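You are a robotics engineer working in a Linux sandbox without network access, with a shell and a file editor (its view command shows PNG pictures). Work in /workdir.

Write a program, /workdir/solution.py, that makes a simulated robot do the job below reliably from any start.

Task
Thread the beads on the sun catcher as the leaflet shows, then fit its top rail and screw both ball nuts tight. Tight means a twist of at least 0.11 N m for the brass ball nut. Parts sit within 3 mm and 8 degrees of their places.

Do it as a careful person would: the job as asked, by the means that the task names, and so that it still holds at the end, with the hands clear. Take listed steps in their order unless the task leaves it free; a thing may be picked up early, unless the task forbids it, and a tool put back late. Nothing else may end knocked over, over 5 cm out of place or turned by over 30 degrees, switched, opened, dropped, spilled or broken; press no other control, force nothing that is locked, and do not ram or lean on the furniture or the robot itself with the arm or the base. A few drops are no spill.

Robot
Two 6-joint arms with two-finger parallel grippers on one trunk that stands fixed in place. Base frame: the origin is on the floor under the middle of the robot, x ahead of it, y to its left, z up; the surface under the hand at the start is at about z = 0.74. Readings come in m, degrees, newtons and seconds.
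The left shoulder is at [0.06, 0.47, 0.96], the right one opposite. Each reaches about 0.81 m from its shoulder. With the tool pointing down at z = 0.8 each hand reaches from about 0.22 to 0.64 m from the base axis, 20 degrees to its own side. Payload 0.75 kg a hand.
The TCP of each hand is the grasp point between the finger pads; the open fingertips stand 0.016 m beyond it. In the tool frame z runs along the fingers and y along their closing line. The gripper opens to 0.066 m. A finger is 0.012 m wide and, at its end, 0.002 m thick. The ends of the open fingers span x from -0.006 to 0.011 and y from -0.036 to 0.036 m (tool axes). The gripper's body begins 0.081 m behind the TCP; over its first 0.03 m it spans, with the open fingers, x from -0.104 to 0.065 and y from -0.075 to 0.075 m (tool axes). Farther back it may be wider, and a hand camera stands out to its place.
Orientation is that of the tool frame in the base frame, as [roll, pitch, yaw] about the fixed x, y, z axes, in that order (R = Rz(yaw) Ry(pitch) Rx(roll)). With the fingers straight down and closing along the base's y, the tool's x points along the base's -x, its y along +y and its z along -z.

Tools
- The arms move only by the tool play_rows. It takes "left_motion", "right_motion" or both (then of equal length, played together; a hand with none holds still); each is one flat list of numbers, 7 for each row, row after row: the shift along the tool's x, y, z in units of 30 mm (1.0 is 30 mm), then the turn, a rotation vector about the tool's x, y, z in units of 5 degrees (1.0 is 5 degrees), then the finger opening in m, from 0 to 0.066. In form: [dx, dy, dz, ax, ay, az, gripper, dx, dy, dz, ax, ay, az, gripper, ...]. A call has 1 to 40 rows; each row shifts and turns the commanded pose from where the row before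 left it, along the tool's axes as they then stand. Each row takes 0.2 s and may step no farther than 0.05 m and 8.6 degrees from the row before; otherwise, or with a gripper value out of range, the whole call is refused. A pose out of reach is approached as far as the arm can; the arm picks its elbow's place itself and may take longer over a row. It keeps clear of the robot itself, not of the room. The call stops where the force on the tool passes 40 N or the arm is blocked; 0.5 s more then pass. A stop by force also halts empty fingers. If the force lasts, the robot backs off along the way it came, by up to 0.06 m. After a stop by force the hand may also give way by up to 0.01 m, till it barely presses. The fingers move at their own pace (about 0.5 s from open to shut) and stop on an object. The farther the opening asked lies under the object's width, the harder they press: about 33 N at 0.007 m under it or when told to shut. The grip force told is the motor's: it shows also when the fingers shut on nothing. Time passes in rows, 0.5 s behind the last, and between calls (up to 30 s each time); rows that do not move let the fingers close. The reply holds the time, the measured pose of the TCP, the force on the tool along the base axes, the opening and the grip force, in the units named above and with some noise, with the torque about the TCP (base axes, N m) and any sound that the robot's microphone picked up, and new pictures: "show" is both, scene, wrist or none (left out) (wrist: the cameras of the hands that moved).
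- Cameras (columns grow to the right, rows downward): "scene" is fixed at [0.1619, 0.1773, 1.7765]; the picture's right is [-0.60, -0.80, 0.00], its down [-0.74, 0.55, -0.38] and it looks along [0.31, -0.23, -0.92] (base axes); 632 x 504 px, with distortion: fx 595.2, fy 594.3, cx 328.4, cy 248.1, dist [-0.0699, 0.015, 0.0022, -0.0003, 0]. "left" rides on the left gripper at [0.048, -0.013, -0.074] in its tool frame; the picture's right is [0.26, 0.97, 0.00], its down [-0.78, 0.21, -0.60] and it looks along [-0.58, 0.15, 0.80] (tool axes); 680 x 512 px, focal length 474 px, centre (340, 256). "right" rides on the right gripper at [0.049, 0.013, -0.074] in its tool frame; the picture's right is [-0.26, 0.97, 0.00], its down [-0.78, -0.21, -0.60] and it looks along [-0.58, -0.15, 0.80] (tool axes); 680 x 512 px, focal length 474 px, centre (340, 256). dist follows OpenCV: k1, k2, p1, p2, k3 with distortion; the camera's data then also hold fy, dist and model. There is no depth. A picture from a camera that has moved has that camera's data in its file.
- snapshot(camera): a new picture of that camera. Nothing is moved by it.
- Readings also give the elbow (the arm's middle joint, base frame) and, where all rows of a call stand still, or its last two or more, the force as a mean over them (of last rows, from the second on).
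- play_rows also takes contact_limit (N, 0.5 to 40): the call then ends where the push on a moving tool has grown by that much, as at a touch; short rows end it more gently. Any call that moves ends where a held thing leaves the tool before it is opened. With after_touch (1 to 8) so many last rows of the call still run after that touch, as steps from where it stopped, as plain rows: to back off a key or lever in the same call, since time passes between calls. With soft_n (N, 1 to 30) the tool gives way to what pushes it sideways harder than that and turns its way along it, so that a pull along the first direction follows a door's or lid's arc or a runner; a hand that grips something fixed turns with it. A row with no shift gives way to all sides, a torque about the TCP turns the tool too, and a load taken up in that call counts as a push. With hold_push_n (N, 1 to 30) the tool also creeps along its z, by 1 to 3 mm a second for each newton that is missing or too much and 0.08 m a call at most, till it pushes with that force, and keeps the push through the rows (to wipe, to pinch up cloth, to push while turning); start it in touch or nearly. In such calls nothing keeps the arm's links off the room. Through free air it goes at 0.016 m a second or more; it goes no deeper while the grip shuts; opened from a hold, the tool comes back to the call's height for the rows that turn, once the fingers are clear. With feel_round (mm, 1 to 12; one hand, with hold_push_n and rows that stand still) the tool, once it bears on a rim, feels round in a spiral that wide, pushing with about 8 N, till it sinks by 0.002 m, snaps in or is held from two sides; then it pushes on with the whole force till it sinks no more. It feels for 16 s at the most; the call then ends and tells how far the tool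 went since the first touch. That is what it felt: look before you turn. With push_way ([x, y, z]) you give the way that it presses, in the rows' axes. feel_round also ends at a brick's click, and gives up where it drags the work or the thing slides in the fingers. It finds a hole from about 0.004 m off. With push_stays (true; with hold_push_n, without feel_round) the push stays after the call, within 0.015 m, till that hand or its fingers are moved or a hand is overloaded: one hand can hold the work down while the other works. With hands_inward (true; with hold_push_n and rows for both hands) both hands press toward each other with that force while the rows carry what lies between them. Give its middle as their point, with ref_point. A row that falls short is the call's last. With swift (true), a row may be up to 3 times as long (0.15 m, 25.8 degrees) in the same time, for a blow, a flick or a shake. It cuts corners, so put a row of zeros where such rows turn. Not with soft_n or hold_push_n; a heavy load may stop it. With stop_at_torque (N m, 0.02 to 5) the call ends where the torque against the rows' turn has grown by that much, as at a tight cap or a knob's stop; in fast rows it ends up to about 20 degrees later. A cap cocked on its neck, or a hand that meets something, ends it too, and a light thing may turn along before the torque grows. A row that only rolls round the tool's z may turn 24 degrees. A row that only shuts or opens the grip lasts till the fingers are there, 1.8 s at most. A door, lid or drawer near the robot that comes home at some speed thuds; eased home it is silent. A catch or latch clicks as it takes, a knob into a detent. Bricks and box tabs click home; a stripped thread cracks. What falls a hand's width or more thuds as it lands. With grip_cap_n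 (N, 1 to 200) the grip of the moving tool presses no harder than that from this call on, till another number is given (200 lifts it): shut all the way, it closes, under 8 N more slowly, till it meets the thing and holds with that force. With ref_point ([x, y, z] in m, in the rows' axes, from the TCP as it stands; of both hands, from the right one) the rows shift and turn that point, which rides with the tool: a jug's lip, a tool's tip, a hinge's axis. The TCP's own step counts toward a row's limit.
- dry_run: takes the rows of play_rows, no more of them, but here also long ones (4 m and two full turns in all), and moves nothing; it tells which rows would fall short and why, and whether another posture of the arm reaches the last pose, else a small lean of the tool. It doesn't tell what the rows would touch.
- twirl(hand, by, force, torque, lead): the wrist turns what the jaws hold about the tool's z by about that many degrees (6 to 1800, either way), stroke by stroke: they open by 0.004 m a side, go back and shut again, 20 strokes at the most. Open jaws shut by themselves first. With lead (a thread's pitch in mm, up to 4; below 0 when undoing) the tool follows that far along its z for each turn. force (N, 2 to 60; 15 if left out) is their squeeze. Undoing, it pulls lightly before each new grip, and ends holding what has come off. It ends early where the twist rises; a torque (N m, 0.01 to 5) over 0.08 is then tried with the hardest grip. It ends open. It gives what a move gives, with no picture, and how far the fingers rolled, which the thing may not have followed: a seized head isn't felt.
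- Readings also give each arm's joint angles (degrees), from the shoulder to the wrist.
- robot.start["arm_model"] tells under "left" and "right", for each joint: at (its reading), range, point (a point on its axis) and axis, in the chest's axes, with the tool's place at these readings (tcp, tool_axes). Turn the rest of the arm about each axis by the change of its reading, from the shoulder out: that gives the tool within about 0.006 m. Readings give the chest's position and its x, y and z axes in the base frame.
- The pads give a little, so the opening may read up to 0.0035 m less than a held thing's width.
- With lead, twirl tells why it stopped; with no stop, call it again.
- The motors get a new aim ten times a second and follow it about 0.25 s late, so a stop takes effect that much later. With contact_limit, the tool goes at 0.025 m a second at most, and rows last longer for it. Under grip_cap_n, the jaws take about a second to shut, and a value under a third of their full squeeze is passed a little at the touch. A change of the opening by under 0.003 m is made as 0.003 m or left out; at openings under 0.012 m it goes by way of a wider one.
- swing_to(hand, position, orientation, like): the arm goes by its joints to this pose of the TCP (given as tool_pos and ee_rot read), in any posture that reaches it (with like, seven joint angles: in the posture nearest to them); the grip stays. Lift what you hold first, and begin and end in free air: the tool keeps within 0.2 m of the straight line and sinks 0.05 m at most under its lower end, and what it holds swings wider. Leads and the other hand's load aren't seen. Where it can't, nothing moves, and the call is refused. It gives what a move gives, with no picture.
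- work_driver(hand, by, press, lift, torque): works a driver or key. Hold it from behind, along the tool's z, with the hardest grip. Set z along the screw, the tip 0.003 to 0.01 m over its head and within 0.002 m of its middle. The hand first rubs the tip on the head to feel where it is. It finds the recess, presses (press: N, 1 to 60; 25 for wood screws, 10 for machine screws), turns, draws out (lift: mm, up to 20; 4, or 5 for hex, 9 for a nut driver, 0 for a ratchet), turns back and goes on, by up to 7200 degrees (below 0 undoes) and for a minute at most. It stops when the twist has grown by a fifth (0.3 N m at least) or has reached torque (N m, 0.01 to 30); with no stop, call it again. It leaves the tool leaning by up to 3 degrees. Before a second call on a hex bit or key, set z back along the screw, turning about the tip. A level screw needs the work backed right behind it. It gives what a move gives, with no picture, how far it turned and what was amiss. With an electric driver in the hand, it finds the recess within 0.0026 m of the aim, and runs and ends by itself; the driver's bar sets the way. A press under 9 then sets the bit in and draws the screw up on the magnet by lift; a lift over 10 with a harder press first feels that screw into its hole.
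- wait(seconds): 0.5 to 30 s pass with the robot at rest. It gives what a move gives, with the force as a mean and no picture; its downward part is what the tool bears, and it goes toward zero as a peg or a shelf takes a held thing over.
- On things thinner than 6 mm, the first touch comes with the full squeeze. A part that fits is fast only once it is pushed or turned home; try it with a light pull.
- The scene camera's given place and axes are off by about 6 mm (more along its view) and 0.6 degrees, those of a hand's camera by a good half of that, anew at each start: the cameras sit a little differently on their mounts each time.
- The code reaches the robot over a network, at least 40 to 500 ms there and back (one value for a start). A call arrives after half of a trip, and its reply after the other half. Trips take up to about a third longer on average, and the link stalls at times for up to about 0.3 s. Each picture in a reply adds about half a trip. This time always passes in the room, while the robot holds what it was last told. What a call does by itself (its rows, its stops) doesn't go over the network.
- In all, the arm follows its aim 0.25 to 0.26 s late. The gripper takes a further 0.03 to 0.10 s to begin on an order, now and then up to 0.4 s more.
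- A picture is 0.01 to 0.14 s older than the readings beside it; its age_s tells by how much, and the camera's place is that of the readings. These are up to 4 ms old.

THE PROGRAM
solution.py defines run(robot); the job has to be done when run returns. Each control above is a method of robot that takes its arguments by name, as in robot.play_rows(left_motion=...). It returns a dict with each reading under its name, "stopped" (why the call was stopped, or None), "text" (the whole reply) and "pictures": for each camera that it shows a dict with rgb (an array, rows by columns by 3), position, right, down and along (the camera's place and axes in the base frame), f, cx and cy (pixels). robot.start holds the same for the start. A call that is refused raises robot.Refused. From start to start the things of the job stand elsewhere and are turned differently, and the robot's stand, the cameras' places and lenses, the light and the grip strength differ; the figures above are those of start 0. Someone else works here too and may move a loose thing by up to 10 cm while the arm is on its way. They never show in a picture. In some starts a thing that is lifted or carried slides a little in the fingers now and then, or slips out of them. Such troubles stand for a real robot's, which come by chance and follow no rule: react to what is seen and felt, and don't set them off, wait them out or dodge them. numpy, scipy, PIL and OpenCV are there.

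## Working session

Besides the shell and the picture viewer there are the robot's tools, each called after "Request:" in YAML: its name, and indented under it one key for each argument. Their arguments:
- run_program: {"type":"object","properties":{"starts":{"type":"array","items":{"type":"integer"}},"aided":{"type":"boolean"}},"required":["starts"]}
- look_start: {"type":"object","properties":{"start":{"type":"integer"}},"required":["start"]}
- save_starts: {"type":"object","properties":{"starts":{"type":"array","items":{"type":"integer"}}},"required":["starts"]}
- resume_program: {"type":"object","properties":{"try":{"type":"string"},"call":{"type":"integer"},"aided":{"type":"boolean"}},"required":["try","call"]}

Start 0 reads:
clock: 0.0
left_tool_pos: [0.3486, 0.0552, 0.9997]
left_ee_rot: [178.9, -0.7, 179.8]
left_contact_force: [-0.5, -0.1, -0.3]
left_moment: [0.0, 0.05, -0.01]
left_opening: 0.0659
left_grasp_force: 0.0
left_joint angles: [55.2, 32.3, 0.0, 54.4, 0.0, 94.7, 54.9]
left_elbow: [0.18, 0.2968, 1.1821]
right_tool_pos: [0.4383, -0.2954, 1.0103]
right_ee_rot: [-179.5, -1.1, -179.8]
right_contact_force: [0.4, 0.0, -0.8]
right_moment: [0.0, 0.01, 0.0]
right_opening: 0.0659
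right_grasp_force: 0.0
right_joint angles: [24.7, 12.4, 0.0, 83.4, 0.0, 85.5, 24.5]
right_elbow: [0.171, -0.419, 1.24]
chest position: [0.0, 0.0, 0.96]
chest axes: [[1.0, 0.0, 0.0], [0.0, 1.0, 0.0], [0.0, 0.0, 1.0]]
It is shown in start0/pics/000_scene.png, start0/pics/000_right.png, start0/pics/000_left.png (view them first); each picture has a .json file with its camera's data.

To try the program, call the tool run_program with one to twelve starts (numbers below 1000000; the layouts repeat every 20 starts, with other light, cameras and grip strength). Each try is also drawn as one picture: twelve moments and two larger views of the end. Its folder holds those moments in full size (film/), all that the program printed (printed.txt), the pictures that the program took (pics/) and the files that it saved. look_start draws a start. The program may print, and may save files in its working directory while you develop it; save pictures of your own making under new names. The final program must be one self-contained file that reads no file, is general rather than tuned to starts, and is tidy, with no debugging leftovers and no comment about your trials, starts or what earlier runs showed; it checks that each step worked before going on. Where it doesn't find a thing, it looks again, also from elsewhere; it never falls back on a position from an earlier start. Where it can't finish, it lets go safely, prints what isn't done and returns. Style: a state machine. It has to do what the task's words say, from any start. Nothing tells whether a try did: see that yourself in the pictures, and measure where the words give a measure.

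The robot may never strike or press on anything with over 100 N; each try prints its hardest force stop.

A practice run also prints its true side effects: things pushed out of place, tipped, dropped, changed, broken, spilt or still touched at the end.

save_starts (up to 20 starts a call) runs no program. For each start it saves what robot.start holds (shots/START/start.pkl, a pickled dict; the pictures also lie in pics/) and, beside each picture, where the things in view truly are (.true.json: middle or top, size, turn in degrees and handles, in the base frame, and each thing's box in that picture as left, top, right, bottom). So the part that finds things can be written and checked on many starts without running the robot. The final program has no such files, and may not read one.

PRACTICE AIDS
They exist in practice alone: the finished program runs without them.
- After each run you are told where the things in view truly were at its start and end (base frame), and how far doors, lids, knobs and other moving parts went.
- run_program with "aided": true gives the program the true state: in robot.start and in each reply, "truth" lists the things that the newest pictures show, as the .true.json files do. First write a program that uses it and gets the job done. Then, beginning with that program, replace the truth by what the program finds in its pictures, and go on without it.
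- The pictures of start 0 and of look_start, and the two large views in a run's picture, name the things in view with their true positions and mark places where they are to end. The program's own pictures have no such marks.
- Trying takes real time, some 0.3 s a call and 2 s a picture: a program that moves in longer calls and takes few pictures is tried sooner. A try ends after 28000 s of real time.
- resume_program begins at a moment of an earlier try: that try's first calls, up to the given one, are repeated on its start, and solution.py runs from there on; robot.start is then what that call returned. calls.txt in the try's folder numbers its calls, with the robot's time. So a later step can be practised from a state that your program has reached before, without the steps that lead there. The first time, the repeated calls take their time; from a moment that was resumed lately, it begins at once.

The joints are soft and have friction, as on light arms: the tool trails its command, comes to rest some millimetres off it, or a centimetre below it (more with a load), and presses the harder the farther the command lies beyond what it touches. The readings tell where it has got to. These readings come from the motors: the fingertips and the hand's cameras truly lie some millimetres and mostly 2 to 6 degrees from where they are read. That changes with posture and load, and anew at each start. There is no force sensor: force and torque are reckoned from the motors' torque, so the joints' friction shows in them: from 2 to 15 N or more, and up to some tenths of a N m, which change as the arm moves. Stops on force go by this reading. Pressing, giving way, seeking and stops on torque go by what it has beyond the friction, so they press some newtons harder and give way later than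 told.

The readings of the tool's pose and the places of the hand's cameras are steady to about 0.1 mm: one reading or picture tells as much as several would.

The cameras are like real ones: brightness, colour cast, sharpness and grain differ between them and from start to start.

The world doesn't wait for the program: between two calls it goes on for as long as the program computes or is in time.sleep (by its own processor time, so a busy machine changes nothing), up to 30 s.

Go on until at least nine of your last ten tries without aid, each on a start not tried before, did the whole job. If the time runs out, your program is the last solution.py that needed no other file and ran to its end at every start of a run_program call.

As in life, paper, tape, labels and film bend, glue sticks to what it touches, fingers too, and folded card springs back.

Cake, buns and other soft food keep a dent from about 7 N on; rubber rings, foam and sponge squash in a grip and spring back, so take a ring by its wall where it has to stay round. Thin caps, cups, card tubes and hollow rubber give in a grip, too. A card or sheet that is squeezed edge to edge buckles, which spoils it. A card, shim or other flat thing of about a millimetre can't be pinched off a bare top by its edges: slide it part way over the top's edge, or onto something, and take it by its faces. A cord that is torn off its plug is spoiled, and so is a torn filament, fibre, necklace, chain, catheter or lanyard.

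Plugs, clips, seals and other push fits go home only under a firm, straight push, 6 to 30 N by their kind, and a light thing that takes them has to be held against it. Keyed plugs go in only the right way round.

```bash
cd /workdir; ls -laR . | head -50; cat start0/pics/*.json; nproc; free -g; python3 -c "import sys, numpy, scipy, cv2, PIL; print(sys.version, numpy.__version__, scipy.__version__, cv2.__version__, PIL.__version__)"
```

```text
.:
total 16
drwxr-xr-x  4 agent agent 4096 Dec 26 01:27 .
drwxr-xr-x 22 root  root  4096 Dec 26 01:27 ..
drwxr-xr-x  2 agent agent 4096 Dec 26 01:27 pics
drwxr-xr-x  3 agent agent 4096 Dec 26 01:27 start0

./pics:
total 8
drwxr-xr-x 2 agent agent 4096 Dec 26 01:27 .
drwxr-xr-x 4 agent agent 4096 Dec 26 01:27 ..

./start0:
total 12
drwxr-xr-x 3 agent agent 4096 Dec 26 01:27 .
drwxr-xr-x 4 agent agent 4096 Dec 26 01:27 ..
drwxr-xr-x 2 agent agent 4096 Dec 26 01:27 pics

./start0/pics:
total 1372
drwxr-xr-x 2 agent agent   4096 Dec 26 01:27 .
drwxr-xr-x 3 agent agent   4096 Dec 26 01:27 ..
-rw-r--r-- 1 agent agent    197 Jan  1  1970 000_left.json
-rw-r--r-- 1 agent agent 500831 Jan  1  1970 000_left.png
-rw-r--r-- 1 agent agent    199 Jan  1  1970 000_right.json
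-rw-r--r-- 1 agent agent 437222 Jan  1  1970 000_right.png
-rw-r--r-- 1 agent agent    276 Jan  1  1970 000_scene.json
-rw-r--r-- 1 agent agent 442176 Jan  1  1970 000_scene.png
{"position": [0.3007, 0.0405, 1.0727], "right": [-0.2531, 0.9672, 0.0219], "down": [0.7838, 0.1917, 0.5907], "along": [0.567, 0.1667, -0.8066], "f": 473.9, "cx": 340.0, "cy": 256.0, "age_s": 0.047}{"position": [0.391, -0.2826, 1.0855], "right": [0.2523, 0.9676, -0.013], "down": [0.7879, -0.1976, 0.5832], "along": [0.5618, -0.1574, -0.8122], "f": 473.9, "cx": 340.0, "cy": 256.0, "age_s": 0.039}{"position": [0.1619, 0.1773, 1.7765], "right": [-0.6008, -0.7994, 0.0], "down": [-0.7383, 0.5549, -0.3834], "along": [0.3065, -0.2304, -0.9236], "f": 595.2, "cx": 328.4, "cy": 248.1, "fy": 594.3, "dist": [-0.0699, 0.015, 0.0022, -0.0003, 0], "model": "radial", "age_s": 0.06}2
               total        used        free      shared  buff/cache   available
Mem:               3           0           3           0           0           3
Swap:              0           0           0
3.13.15 (main, Aug  5 2026, 12:25:43) [GCC 15.3.0] 2.3.5 1.16.1 4.12.0 12.3.0
```

View /workdir/start0/pics/000_scene.png

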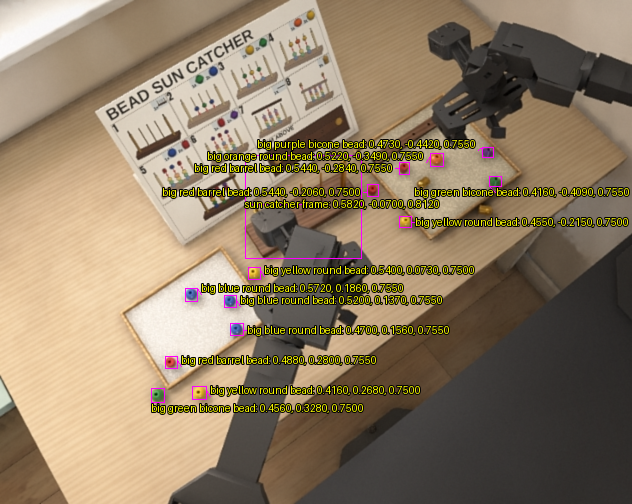

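View /workdir/start0/pics/000_right.png

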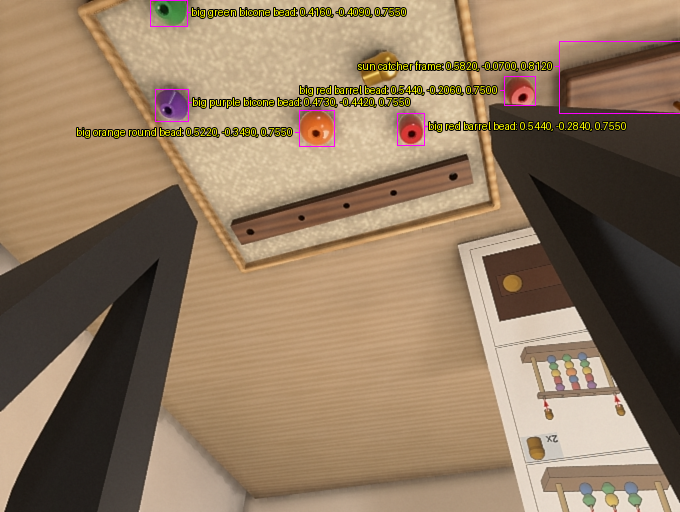

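View /workdir/start0/pics/000_left.png

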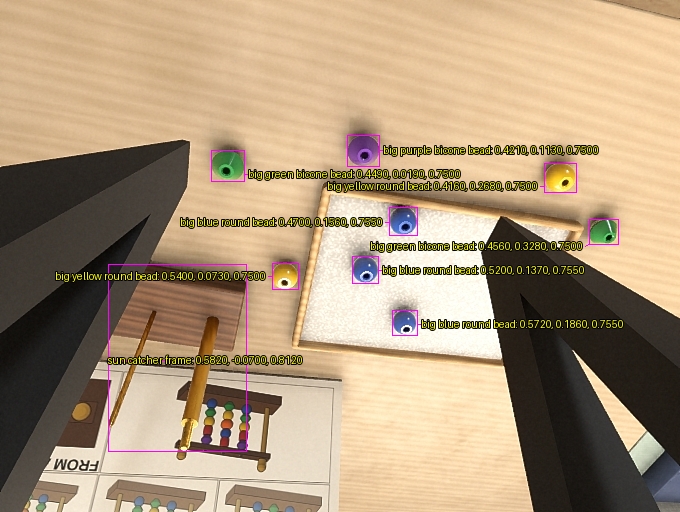

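Request:
save_starts:
  starts: [0,1,2,3,4,5,6,7,8,9,10,11,12,13,14,15,16,17,18,19]

```text
shots/0: start.pkl, pics/000_scene.true.json, pics/000_right.true.json, pics/000_left.true.json
shots/1: start.pkl, pics/000_scene.true.json, pics/000_right.true.json, pics/000_left.true.json
shots/2: start.pkl, pics/000_scene.true.json, pics/000_right.true.json, pics/000_left.true.json
shots/3: start.pkl, pics/000_scene.true.json, pics/000_right.true.json, pics/000_left.true.json
shots/4: start.pkl, pics/000_scene.true.json, pics/000_right.true.json, pics/000_left.true.json
shots/5: start.pkl, pics/000_scene.true.json, pics/000_right.true.json, pics/000_left.true.json
shots/6: start.pkl, pics/000_scene.true.json, pics/000_right.true.json, pics/000_left.true.json
shots/7: start.pkl, pics/000_scene.true.json, pics/000_right.true.json, pics/000_left.true.json
shots/8: start.pkl, pics/000_scene.true.json, pics/000_right.true.json, pics/000_left.true.json
shots/9: start.pkl, pics/000_scene.true.json, pics/000_right.true.json, pics/000_left.true.json
shots/10: start.pkl, pics/000_scene.true.json, pics/000_right.true.json, pics/000_left.true.json
shots/11: start.pkl, pics/000_scene.true.json, pics/000_right.true.json, pics/000_left.true.json
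shots/12: start.pkl, pics/000_scene.true.json, pics/000_right.true.json, pics/000_left.true.json
shots/13: start.pkl, pics/000_scene.true.json, pics/000_right.true.json, pics/000_left.true.json
shots/14: start.pkl, pics/000_scene.true.json, pics/000_right.true.json, pics/000_left.true.json
shots/15: start.pkl, pics/000_scene.true.json, pics/000_right.true.json, pics/000_left.true.json
shots/16: start.pkl, pics/000_scene.true.json, pics/000_right.true.json, pics/000_left.true.json
shots/17: start.pkl, pics/000_scene.true.json, pics/000_right.true.json, pics/000_left.true.json
shots/18: start.pkl, pics/000_scene.true.json, pics/000_right.true.json, pics/000_left.true.json
shots/19: start.pkl, pics/000_scene.true.json, pics/000_right.true.json, pics/000_left.true.json
```

```bash
cd /workdir; ls -R shots/0; cat shots/0/pics/000_scene.true.json; echo; python3 -c "
import pickle
s=pickle.load(open('shots/0/start.pkl','rb'))
for k,v in s.items():
    if k=='pictures':
        for c,p in v.items(): print(c,{a:(b if a!='rgb' else b.shape) for a,b in p.items()})
    else: print(k,':',v)
"
```

```text
shots/0:
pics
start.pkl

shots/0/pics:
000_left.json
000_left.png
000_left.true.json
000_right.json
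000_right.png
000_right.true.json
000_scene.json
000_scene.png
000_scene.true.json
{"time_s": 0.0, "things": [{"name": "sun catcher frame", "centre": [0.582, -0.07, 0.812], "size": [0.22, 0.07, 0.144], "yaw": -94.0, "tilt": 0, "foot_top_z": [0.74, 0.884], "box": [245, 155, 361, 258]}, {"name": "big blue round bead", "centre": [0.572, 0.186, 0.755], "size": [0.023, 0.023, 0.02], "yaw": 157.0, "tilt": 0, "foot_top_z": [0.745, 0.765], "box": [185, 288, 197, 301]}, {"name": "big green bicone bead", "centre": [0.449, 0.019, 0.75], "size": [0.024, 0.024, 0.02], "yaw": -25.0, "tilt": 0, "foot_top_z": [0.74, 0.76]}, {"name": "big yellow round bead", "centre": [0.455, -0.215, 0.75], "size": [0.023, 0.023, 0.02], "yaw": 106.0, "tilt": 0, "foot_top_z": [0.74, 0.76], "box": [399, 216, 411, 227]}, {"name": "big red barrel bead", "centre": [0.544, -0.284, 0.755], "size": [0.02, 0.02, 0.02], "yaw": 140.0, "tilt": 0, "foot_top_z": [0.745, 0.765], "box": [399, 162, 409, 174]}, {"name": "big purple bicone bead", "centre": [0.421, 0.113, 0.75], "size": [0.024, 0.024, 0.02], "yaw": -84.0, "tilt": 0, "foot_top_z": [0.74, 0.76]}, {"name": "big green bicone bead", "centre": [0.416, -0.409, 0.755], "size": [0.024, 0.024, 0.02], "yaw": -36.0, "tilt": 0, "foot_top_z": [0.745, 0.765], "box": [489, 176, 501, 186]}, {"name": "big yellow round bead", "centre": [0.416, 0.268, 0.75], "size": [0.023, 0.023, 0.02], "yaw": -57.0, "tilt": 0, "foot_top_z": [0.74, 0.76], "box": [192, 386, 206, 399]}, {"name": "big orange round bead", "centre": [0.522, -0.349, 0.755], "size": [0.027, 0.027, 0.02], "yaw": -44.0, "tilt": 0, "foot_top_z": [0.745, 0.765], "box": [430, 153, 443, 166]}, {"name": "big blue round bead", "centre": [0.52, 0.137, 0.755], "size": [0.023, 0.023, 0.02], "yaw": 141.0, "tilt": 0, "foot_top_z":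 [0.745, 0.765], "box": [224, 295, 236, 307]}, {"name": "big red barrel bead", "centre": [0.544, -0.206, 0.75], "size": [0.02, 0.02, 0.02], "yaw": -89.0, "tilt": 0, "foot_top_z": [0.74, 0.76], "box": [367, 184, 378, 196]}, {"name": "big blue round bead", "centre": [0.47, 0.156, 0.755], "size": [0.023, 0.023, 0.02], "yaw": 36.0, "tilt": 0, "foot_top_z": [0.745, 0.765], "box": [230, 323, 243, 335]}, {"name": "big green bicone bead", "centre": [0.456, 0.328, 0.75], "size": [0.024, 0.024, 0.02], "yaw": 50.0, "tilt": 0, "foot_top_z": [0.74, 0.76], "box": [151, 388, 164, 402]}, {"name": "big yellow round bead", "centre": [0.54, 0.073, 0.75], "size": [0.023, 0.023, 0.02], "yaw": 1.0, "tilt": 0, "foot_top_z": [0.74, 0.76], "box": [248, 267, 260, 279]}, {"name": "big red barrel bead", "centre": [0.488, 0.28, 0.755], "size": [0.02, 0.02, 0.02], "yaw": -90.0, "tilt": 0, "foot_top_z": [0.745, 0.765], "box": [165, 356, 177, 368]}, {"name": "big purple bicone bead", "centre": [0.473, -0.442, 0.755], "size": [0.024, 0.024, 0.02], "yaw": -26.0, "tilt": 0, "foot_top_z": [0.745, 0.765], "box": [482, 147, 493, 157]}]}
stopped : None
text : clock: 0.0
left_tool_pos: [0.3486, 0.0552, 0.9997]
left_ee_rot: [178.9, -0.7, 179.8]
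left_contact_force: [-0.5, -0.1, -0.3]
left_moment: [0.0, 0.05, -0.01]
left_opening: 0.0659
left_grasp_force: 0.0
left_joint angles: [55.2, 32.3, 0.0, 54.4, 0.0, 94.7, 54.9]
left_elbow: [0.18, 0.2968, 1.1821]
right_tool_pos: [0.4383, -0.2954, 1.0103]
right_ee_rot: [-179.5, -1.1, -179.8]
right_contact_force: [0.4, 0.0, -0.8]
right_moment: [0.0, 0.01, 0.0]
right_opening: 0.0659
right_grasp_force: 0.0
right_joint angles: [24.7, 12.4, 0.0, 83.4, 0.0, 85.5, 24.5]
right_elbow: [0.171, -0.419, 1.24]
chest position: [0.0, 0.0, 0.96]
chest axes: [[1.0, 0.0, 0.0], [0.0, 1.0, 0.0], [0.0, 0.0, 1.0]]
clock : 0.0
left_tool_pos : [0.3486, 0.0552, 0.9997]
left_ee_rot : [178.9, -0.7, 179.8]
left_contact_force : [-0.5, -0.1, -0.3]
left_moment : [0.0, 0.05, -0.01]
left_opening : 0.0659
left_grasp_force : 0.0
left_joint angles : [55.2, 32.3, 0.0, 54.4, 0.0, 94.7, 54.9]
left_elbow : [0.18, 0.2968, 1.1821]
right_tool_pos : [0.4383, -0.2954, 1.0103]
right_ee_rot : [-179.5, -1.1, -179.8]
right_contact_force : [0.4, 0.0, -0.8]
right_moment : [0.0, 0.01, 0.0]
right_opening : 0.0659
right_grasp_force : 0.0
right_joint angles : [24.7, 12.4, 0.0, 83.4, 0.0, 85.5, 24.5]
right_elbow : [0.171, -0.419, 1.24]
chest position : [0.0, 0.0, 0.96]
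chest axes : [[1.0, 0.0, 0.0], [0.0, 1.0, 0.0], [0.0, 0.0, 1.0]]
scene {'position': array([0.1619, 0.1773, 1.7765]), 'right': array([-0.6008, -0.7994,  0.    ]), 'down': array([-0.7383,  0.5549, -0.3834]), 'along': array([ 0.3065, -0.2304, -0.9236]), 'f': 595.2, 'cx': 328.4, 'cy': 248.1, 'fy': 594.3, 'dist': array([-0.0699,  0.015 ,  0.0022, -0.0003,  0.    ]), 'model': 'radial', 'age_s': 0.06, 'rgb': (504, 632, 3)}
right {'position': array([ 0.391 , -0.2826,  1.0855]), 'right': array([ 0.2523,  0.9676, -0.013 ]), 'down': array([ 0.7879, -0.1976,  0.5832]), 'along': array([ 0.5618, -0.1574, -0.8122]), 'f': 473.9, 'cx': 340.0, 'cy': 256.0, 'age_s': 0.039, 'rgb': (512, 680, 3)}
left {'position': array([0.3007, 0.0405, 1.0727]), 'right': array([-0.2531,  0.9672,  0.0219]), 'down': array([0.7838, 0.1917, 0.5907]), 'along': array([ 0.567 ,  0.1667, -0.8066]), 'f': 473.9, 'cx': 340.0, 'cy': 256.0, 'age_s': 0.047, 'rgb': (512, 680, 3)}
arm_model : {'left': {'at': [55.17, 32.28, 0.0, 54.38, 0.02, 94.68, 54.93], 'range': [[-175.0, 175.0], [-104.0, 70.0], [0.0, 0.0], [2.0, 178.0], [-175.0, 175.0], [-105.0, 126.0], [-175.0, 175.0]], 'point': [[0.06, 0.47, -0.0481], [0.06, 0.47, 0.0], [0.06, 0.47, 0.0], [0.1803, 0.2971, 0.2218], [0.2943, 0.1333, 0.2335], [0.3513, 0.0513, 0.2393], [0.3499, 0.0533, 0.1346]], 'axis': [[0.0, 0.0, -1.0], [0.8209, 0.5711, 0.0], [0.0, 0.0, 0.0], [0.8209, 0.5711, 0.0], [-0.5701, 0.8195, -0.0582], [0.8209, 0.5711, -0.0004], [0.0137, -0.0191, 0.9997]], 'slides': [False, False, False, False, False, False, False], 'tcp': [0.3486, 0.0551, 0.0396], 'tool_axes': [[-0.9999, 0.0033, 0.013], [0.0036, 0.9998, 0.0191], [-0.0129, 0.0191, -0.9997]]}, 'right': {'at': [24.75, 12.38, 0.0, 83.39, 0.04, 85.51, 24.52], 'range': [[-175.0, 175.0], [-104.0, 70.0], [0.0, 0.0], [2.0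, 178.0], [-175.0, 175.0], [-105.0, 126.0], [-175.0, 175.0]], 'point': [[0.06, -0.47, -0.048], [0.06, -0.47, 0.0], [0.06, -0.47, 0.0], [0.1712, -0.4187, 0.2803], [0.3519, -0.3354, 0.2602], [0.4423, -0.2938, 0.2501], [0.4402, -0.2947, 0.1454]], 'axis': [[0.0, 0.0, 1.0], [-0.4186, 0.9082, 0.0], [0.0, 0.0, 0.0], [-0.4186, 0.9082, 0.0], [0.9036, 0.4165, -0.1004], [-0.4186, 0.9082, 0.0007], [-0.0205, -0.0087, -0.9998]], 'slides': [False, False, False, False, False, False, False], 'tcp': [0.4383, -0.2955, 0.0504], 'tool_axes': [[-0.9998, -0.003, 0.0198], [-0.0031, 1.0, -0.0086], [-0.0197, -0.0087, -0.9998]]}}
```

```bash
cd /workdir; mkdir -p tmp; python3 -c "
import pickle, numpy as np, cv2
ims=[]
for i in range(20):
    s=pickle.load(open(f'shots/{i}/start.pkl','rb'))
    im=s['pictures']['scene']['rgb'].copy()
    cv2.putText(im,str(i),(10,30),0,1,(255,0,0),2)
    ims.append(im)
    print(i,s['pictures']['scene']['position'],s['pictures']['scene']['along'],im.shape,s['left_tool_pos'],s['right_tool_pos'],s['chest position'], s['pictures']['left']['f'], s['pictures']['left'].get('dist'))
for k in range(0,20,4):
    hs=[cv2.resize(a,(790,630),interpolation=cv2.INTER_CUBIC) for a in ims[k:k+4]]
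    m=np.vstack([np.hstack(hs[:2]),np.hstack(hs[2:])])
    cv2.imwrite(f'tmp/scenes{k}.png',m[...,::-1])
"
```

```text
0 [0.1619 0.1773 1.7765] [ 0.3065 -0.2304 -0.9236] (504, 632, 3) [0.3486, 0.0552, 0.9997] [0.4383, -0.2954, 1.0103] [0.0, 0.0, 0.96] 473.9 None
1 [0.2024 0.8633 1.1592] [ 0.1937 -0.9215 -0.3367] (504, 632, 3) [0.3512, 0.038, 1.0162] [0.3304, -0.2564, 1.0714] [0.0001, -0.0002, 0.9599] 473.9 None
2 [0.1983 0.1396 1.7636] [ 0.166  -0.2688 -0.9488] (504, 632, 3) [0.3521, -0.0033, 0.9781] [0.3299, -0.3381, 1.0357] [-0.0002, 0.0002, 0.96] 473.9 None
3 [0.2717 0.7752 1.2659] [ 0.0454 -0.8647 -0.5002] (504, 632, 3) [0.2889, 0.0097, 1.0492] [0.4156, -0.4127, 1.0297] [0.0001, 0.0001, 0.9599] 473.9 None
4 [0.1112 0.7985 1.2224] [ 0.3202 -0.844  -0.4303] (504, 632, 3) [0.3429, 0.0845, 0.9794] [0.3116, -0.1671, 1.1099] [-0.0, -0.0, 0.96] 473.9 None
5 [0.1073 0.7969 1.1145] [ 0.3391 -0.899  -0.2771] (504, 632, 3) [0.2888, 0.0097, 1.0512] [0.3274, -0.2601, 1.079] [-0.0001, 0.0002, 0.96] 473.9 None
6 [0.2539 0.8253 1.2602] [ 0.1843 -0.8613 -0.4735] (504, 632, 3) [0.2773, 0.0831, 1.0696] [0.3044, -0.18, 1.0934] [0.0, -0.0, 0.96] 473.9 None
7 [-0.2999  0.7578  2.2182] [ 0.3567 -0.4702 -0.8072] (504, 632, 3) [0.3516, 0.0356, 1.0207] [0.3676, -0.3425, 1.0053] [0.0001, -0.0002, 0.96] 473.9 None
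8 [0.0199 0.8253 1.1811] [ 0.3733 -0.8383 -0.3973] (504, 632, 3) [0.3479, 0.056, 0.9788] [0.3559, -0.2186, 1.0346] [-0.0002, 0.0, 0.96] 473.9 None
9 [0.1262 0.784  1.1488] [ 0.2756 -0.8906 -0.3617] (504, 632, 3) [0.3495, 0.0491, 1.0048] [0.3673, -0.3574, 1.025] [-0.0002, 0.0001, 0.9598] 473.9 None
10 [-0.0124  0.11    1.7889] [ 0.3465 -0.064  -0.9359] (504, 632, 3) [0.2799, 0.0739, 1.0655] [0.3133, -0.1638, 1.0506] [-0.0001, -0.0, 0.9603] 473.9 None
11 [0.1338 0.7967 1.2054] [ 0.3053 -0.859  -0.4111] (504, 632, 3) [0.3512, 0.0303, 1.017] [0.3473, -0.2332, 1.0516] [0.0001, 0.0001, 0.96] 473.9 None
12 [0.1874 0.8339 1.0808] [ 0.269  -0.9303 -0.2494] (504, 632, 3) [0.3414, 0.0904, 0.9781] [0.3253, -0.2629, 1.0957] [-0.0001, -0.0001, 0.96] 473.9 None
13 [-0.0075  0.0043  1.8045] [ 0.3739  0.0046 -0.9275] (504, 632, 3) [0.2681, 0.1107, 1.0775] [0.357, -0.2174, 1.0324] [-0.0001, 0.0001, 0.9602] 473.9 None
14 [0.1296 0.0775 1.8005] [ 0.2926 -0.1477 -0.9448] (504, 632, 3) [0.2883, 0.0206, 1.0374] [0.3041, -0.3211, 1.0264] [-0.0002, 0.0, 0.96] 473.9 None
15 [-0.2443  0.8878  1.3441] [ 0.5417 -0.7437 -0.3918] (504, 632, 3) [0.2846, 0.0531, 1.0687] [0.4121, -0.325, 1.0493] [0.0, -0.0, 0.96] 473.9 None
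16 [-0.2083  0.4717  1.297 ] [ 0.6886 -0.573  -0.4444] (504, 632, 3) [0.3495, 0.0467, 1.0261] [0.3266, -0.2614, 1.1105] [-0.0, 0.0001, 0.9601] 473.9 None
17 [-0.139   0.6474  1.8827] [ 0.4085 -0.5246 -0.747 ] (504, 632, 3) [0.3505, 0.0356, 0.9781] [0.4113, -0.3726, 1.0869] [0.0, -0.0001, 0.96] 473.9 None
18 [0.2201 0.8188 1.0817] [ 0.1894 -0.9463 -0.2619] (504, 632, 3) [0.2887, -0.0023, 1.0415] [0.3436, -0.3113, 1.0247] [-0.0001, -0.0001, 0.9599] 473.9 None
19 [0.2188 0.9449 1.1117] [ 0.1172 -0.9641 -0.2381] (504, 632, 3) [0.3947, 0.4697, 1.0339] [0.3495, -0.3832, 1.0879] [0.0, -0.0002, 0.96] 473.9 None
```

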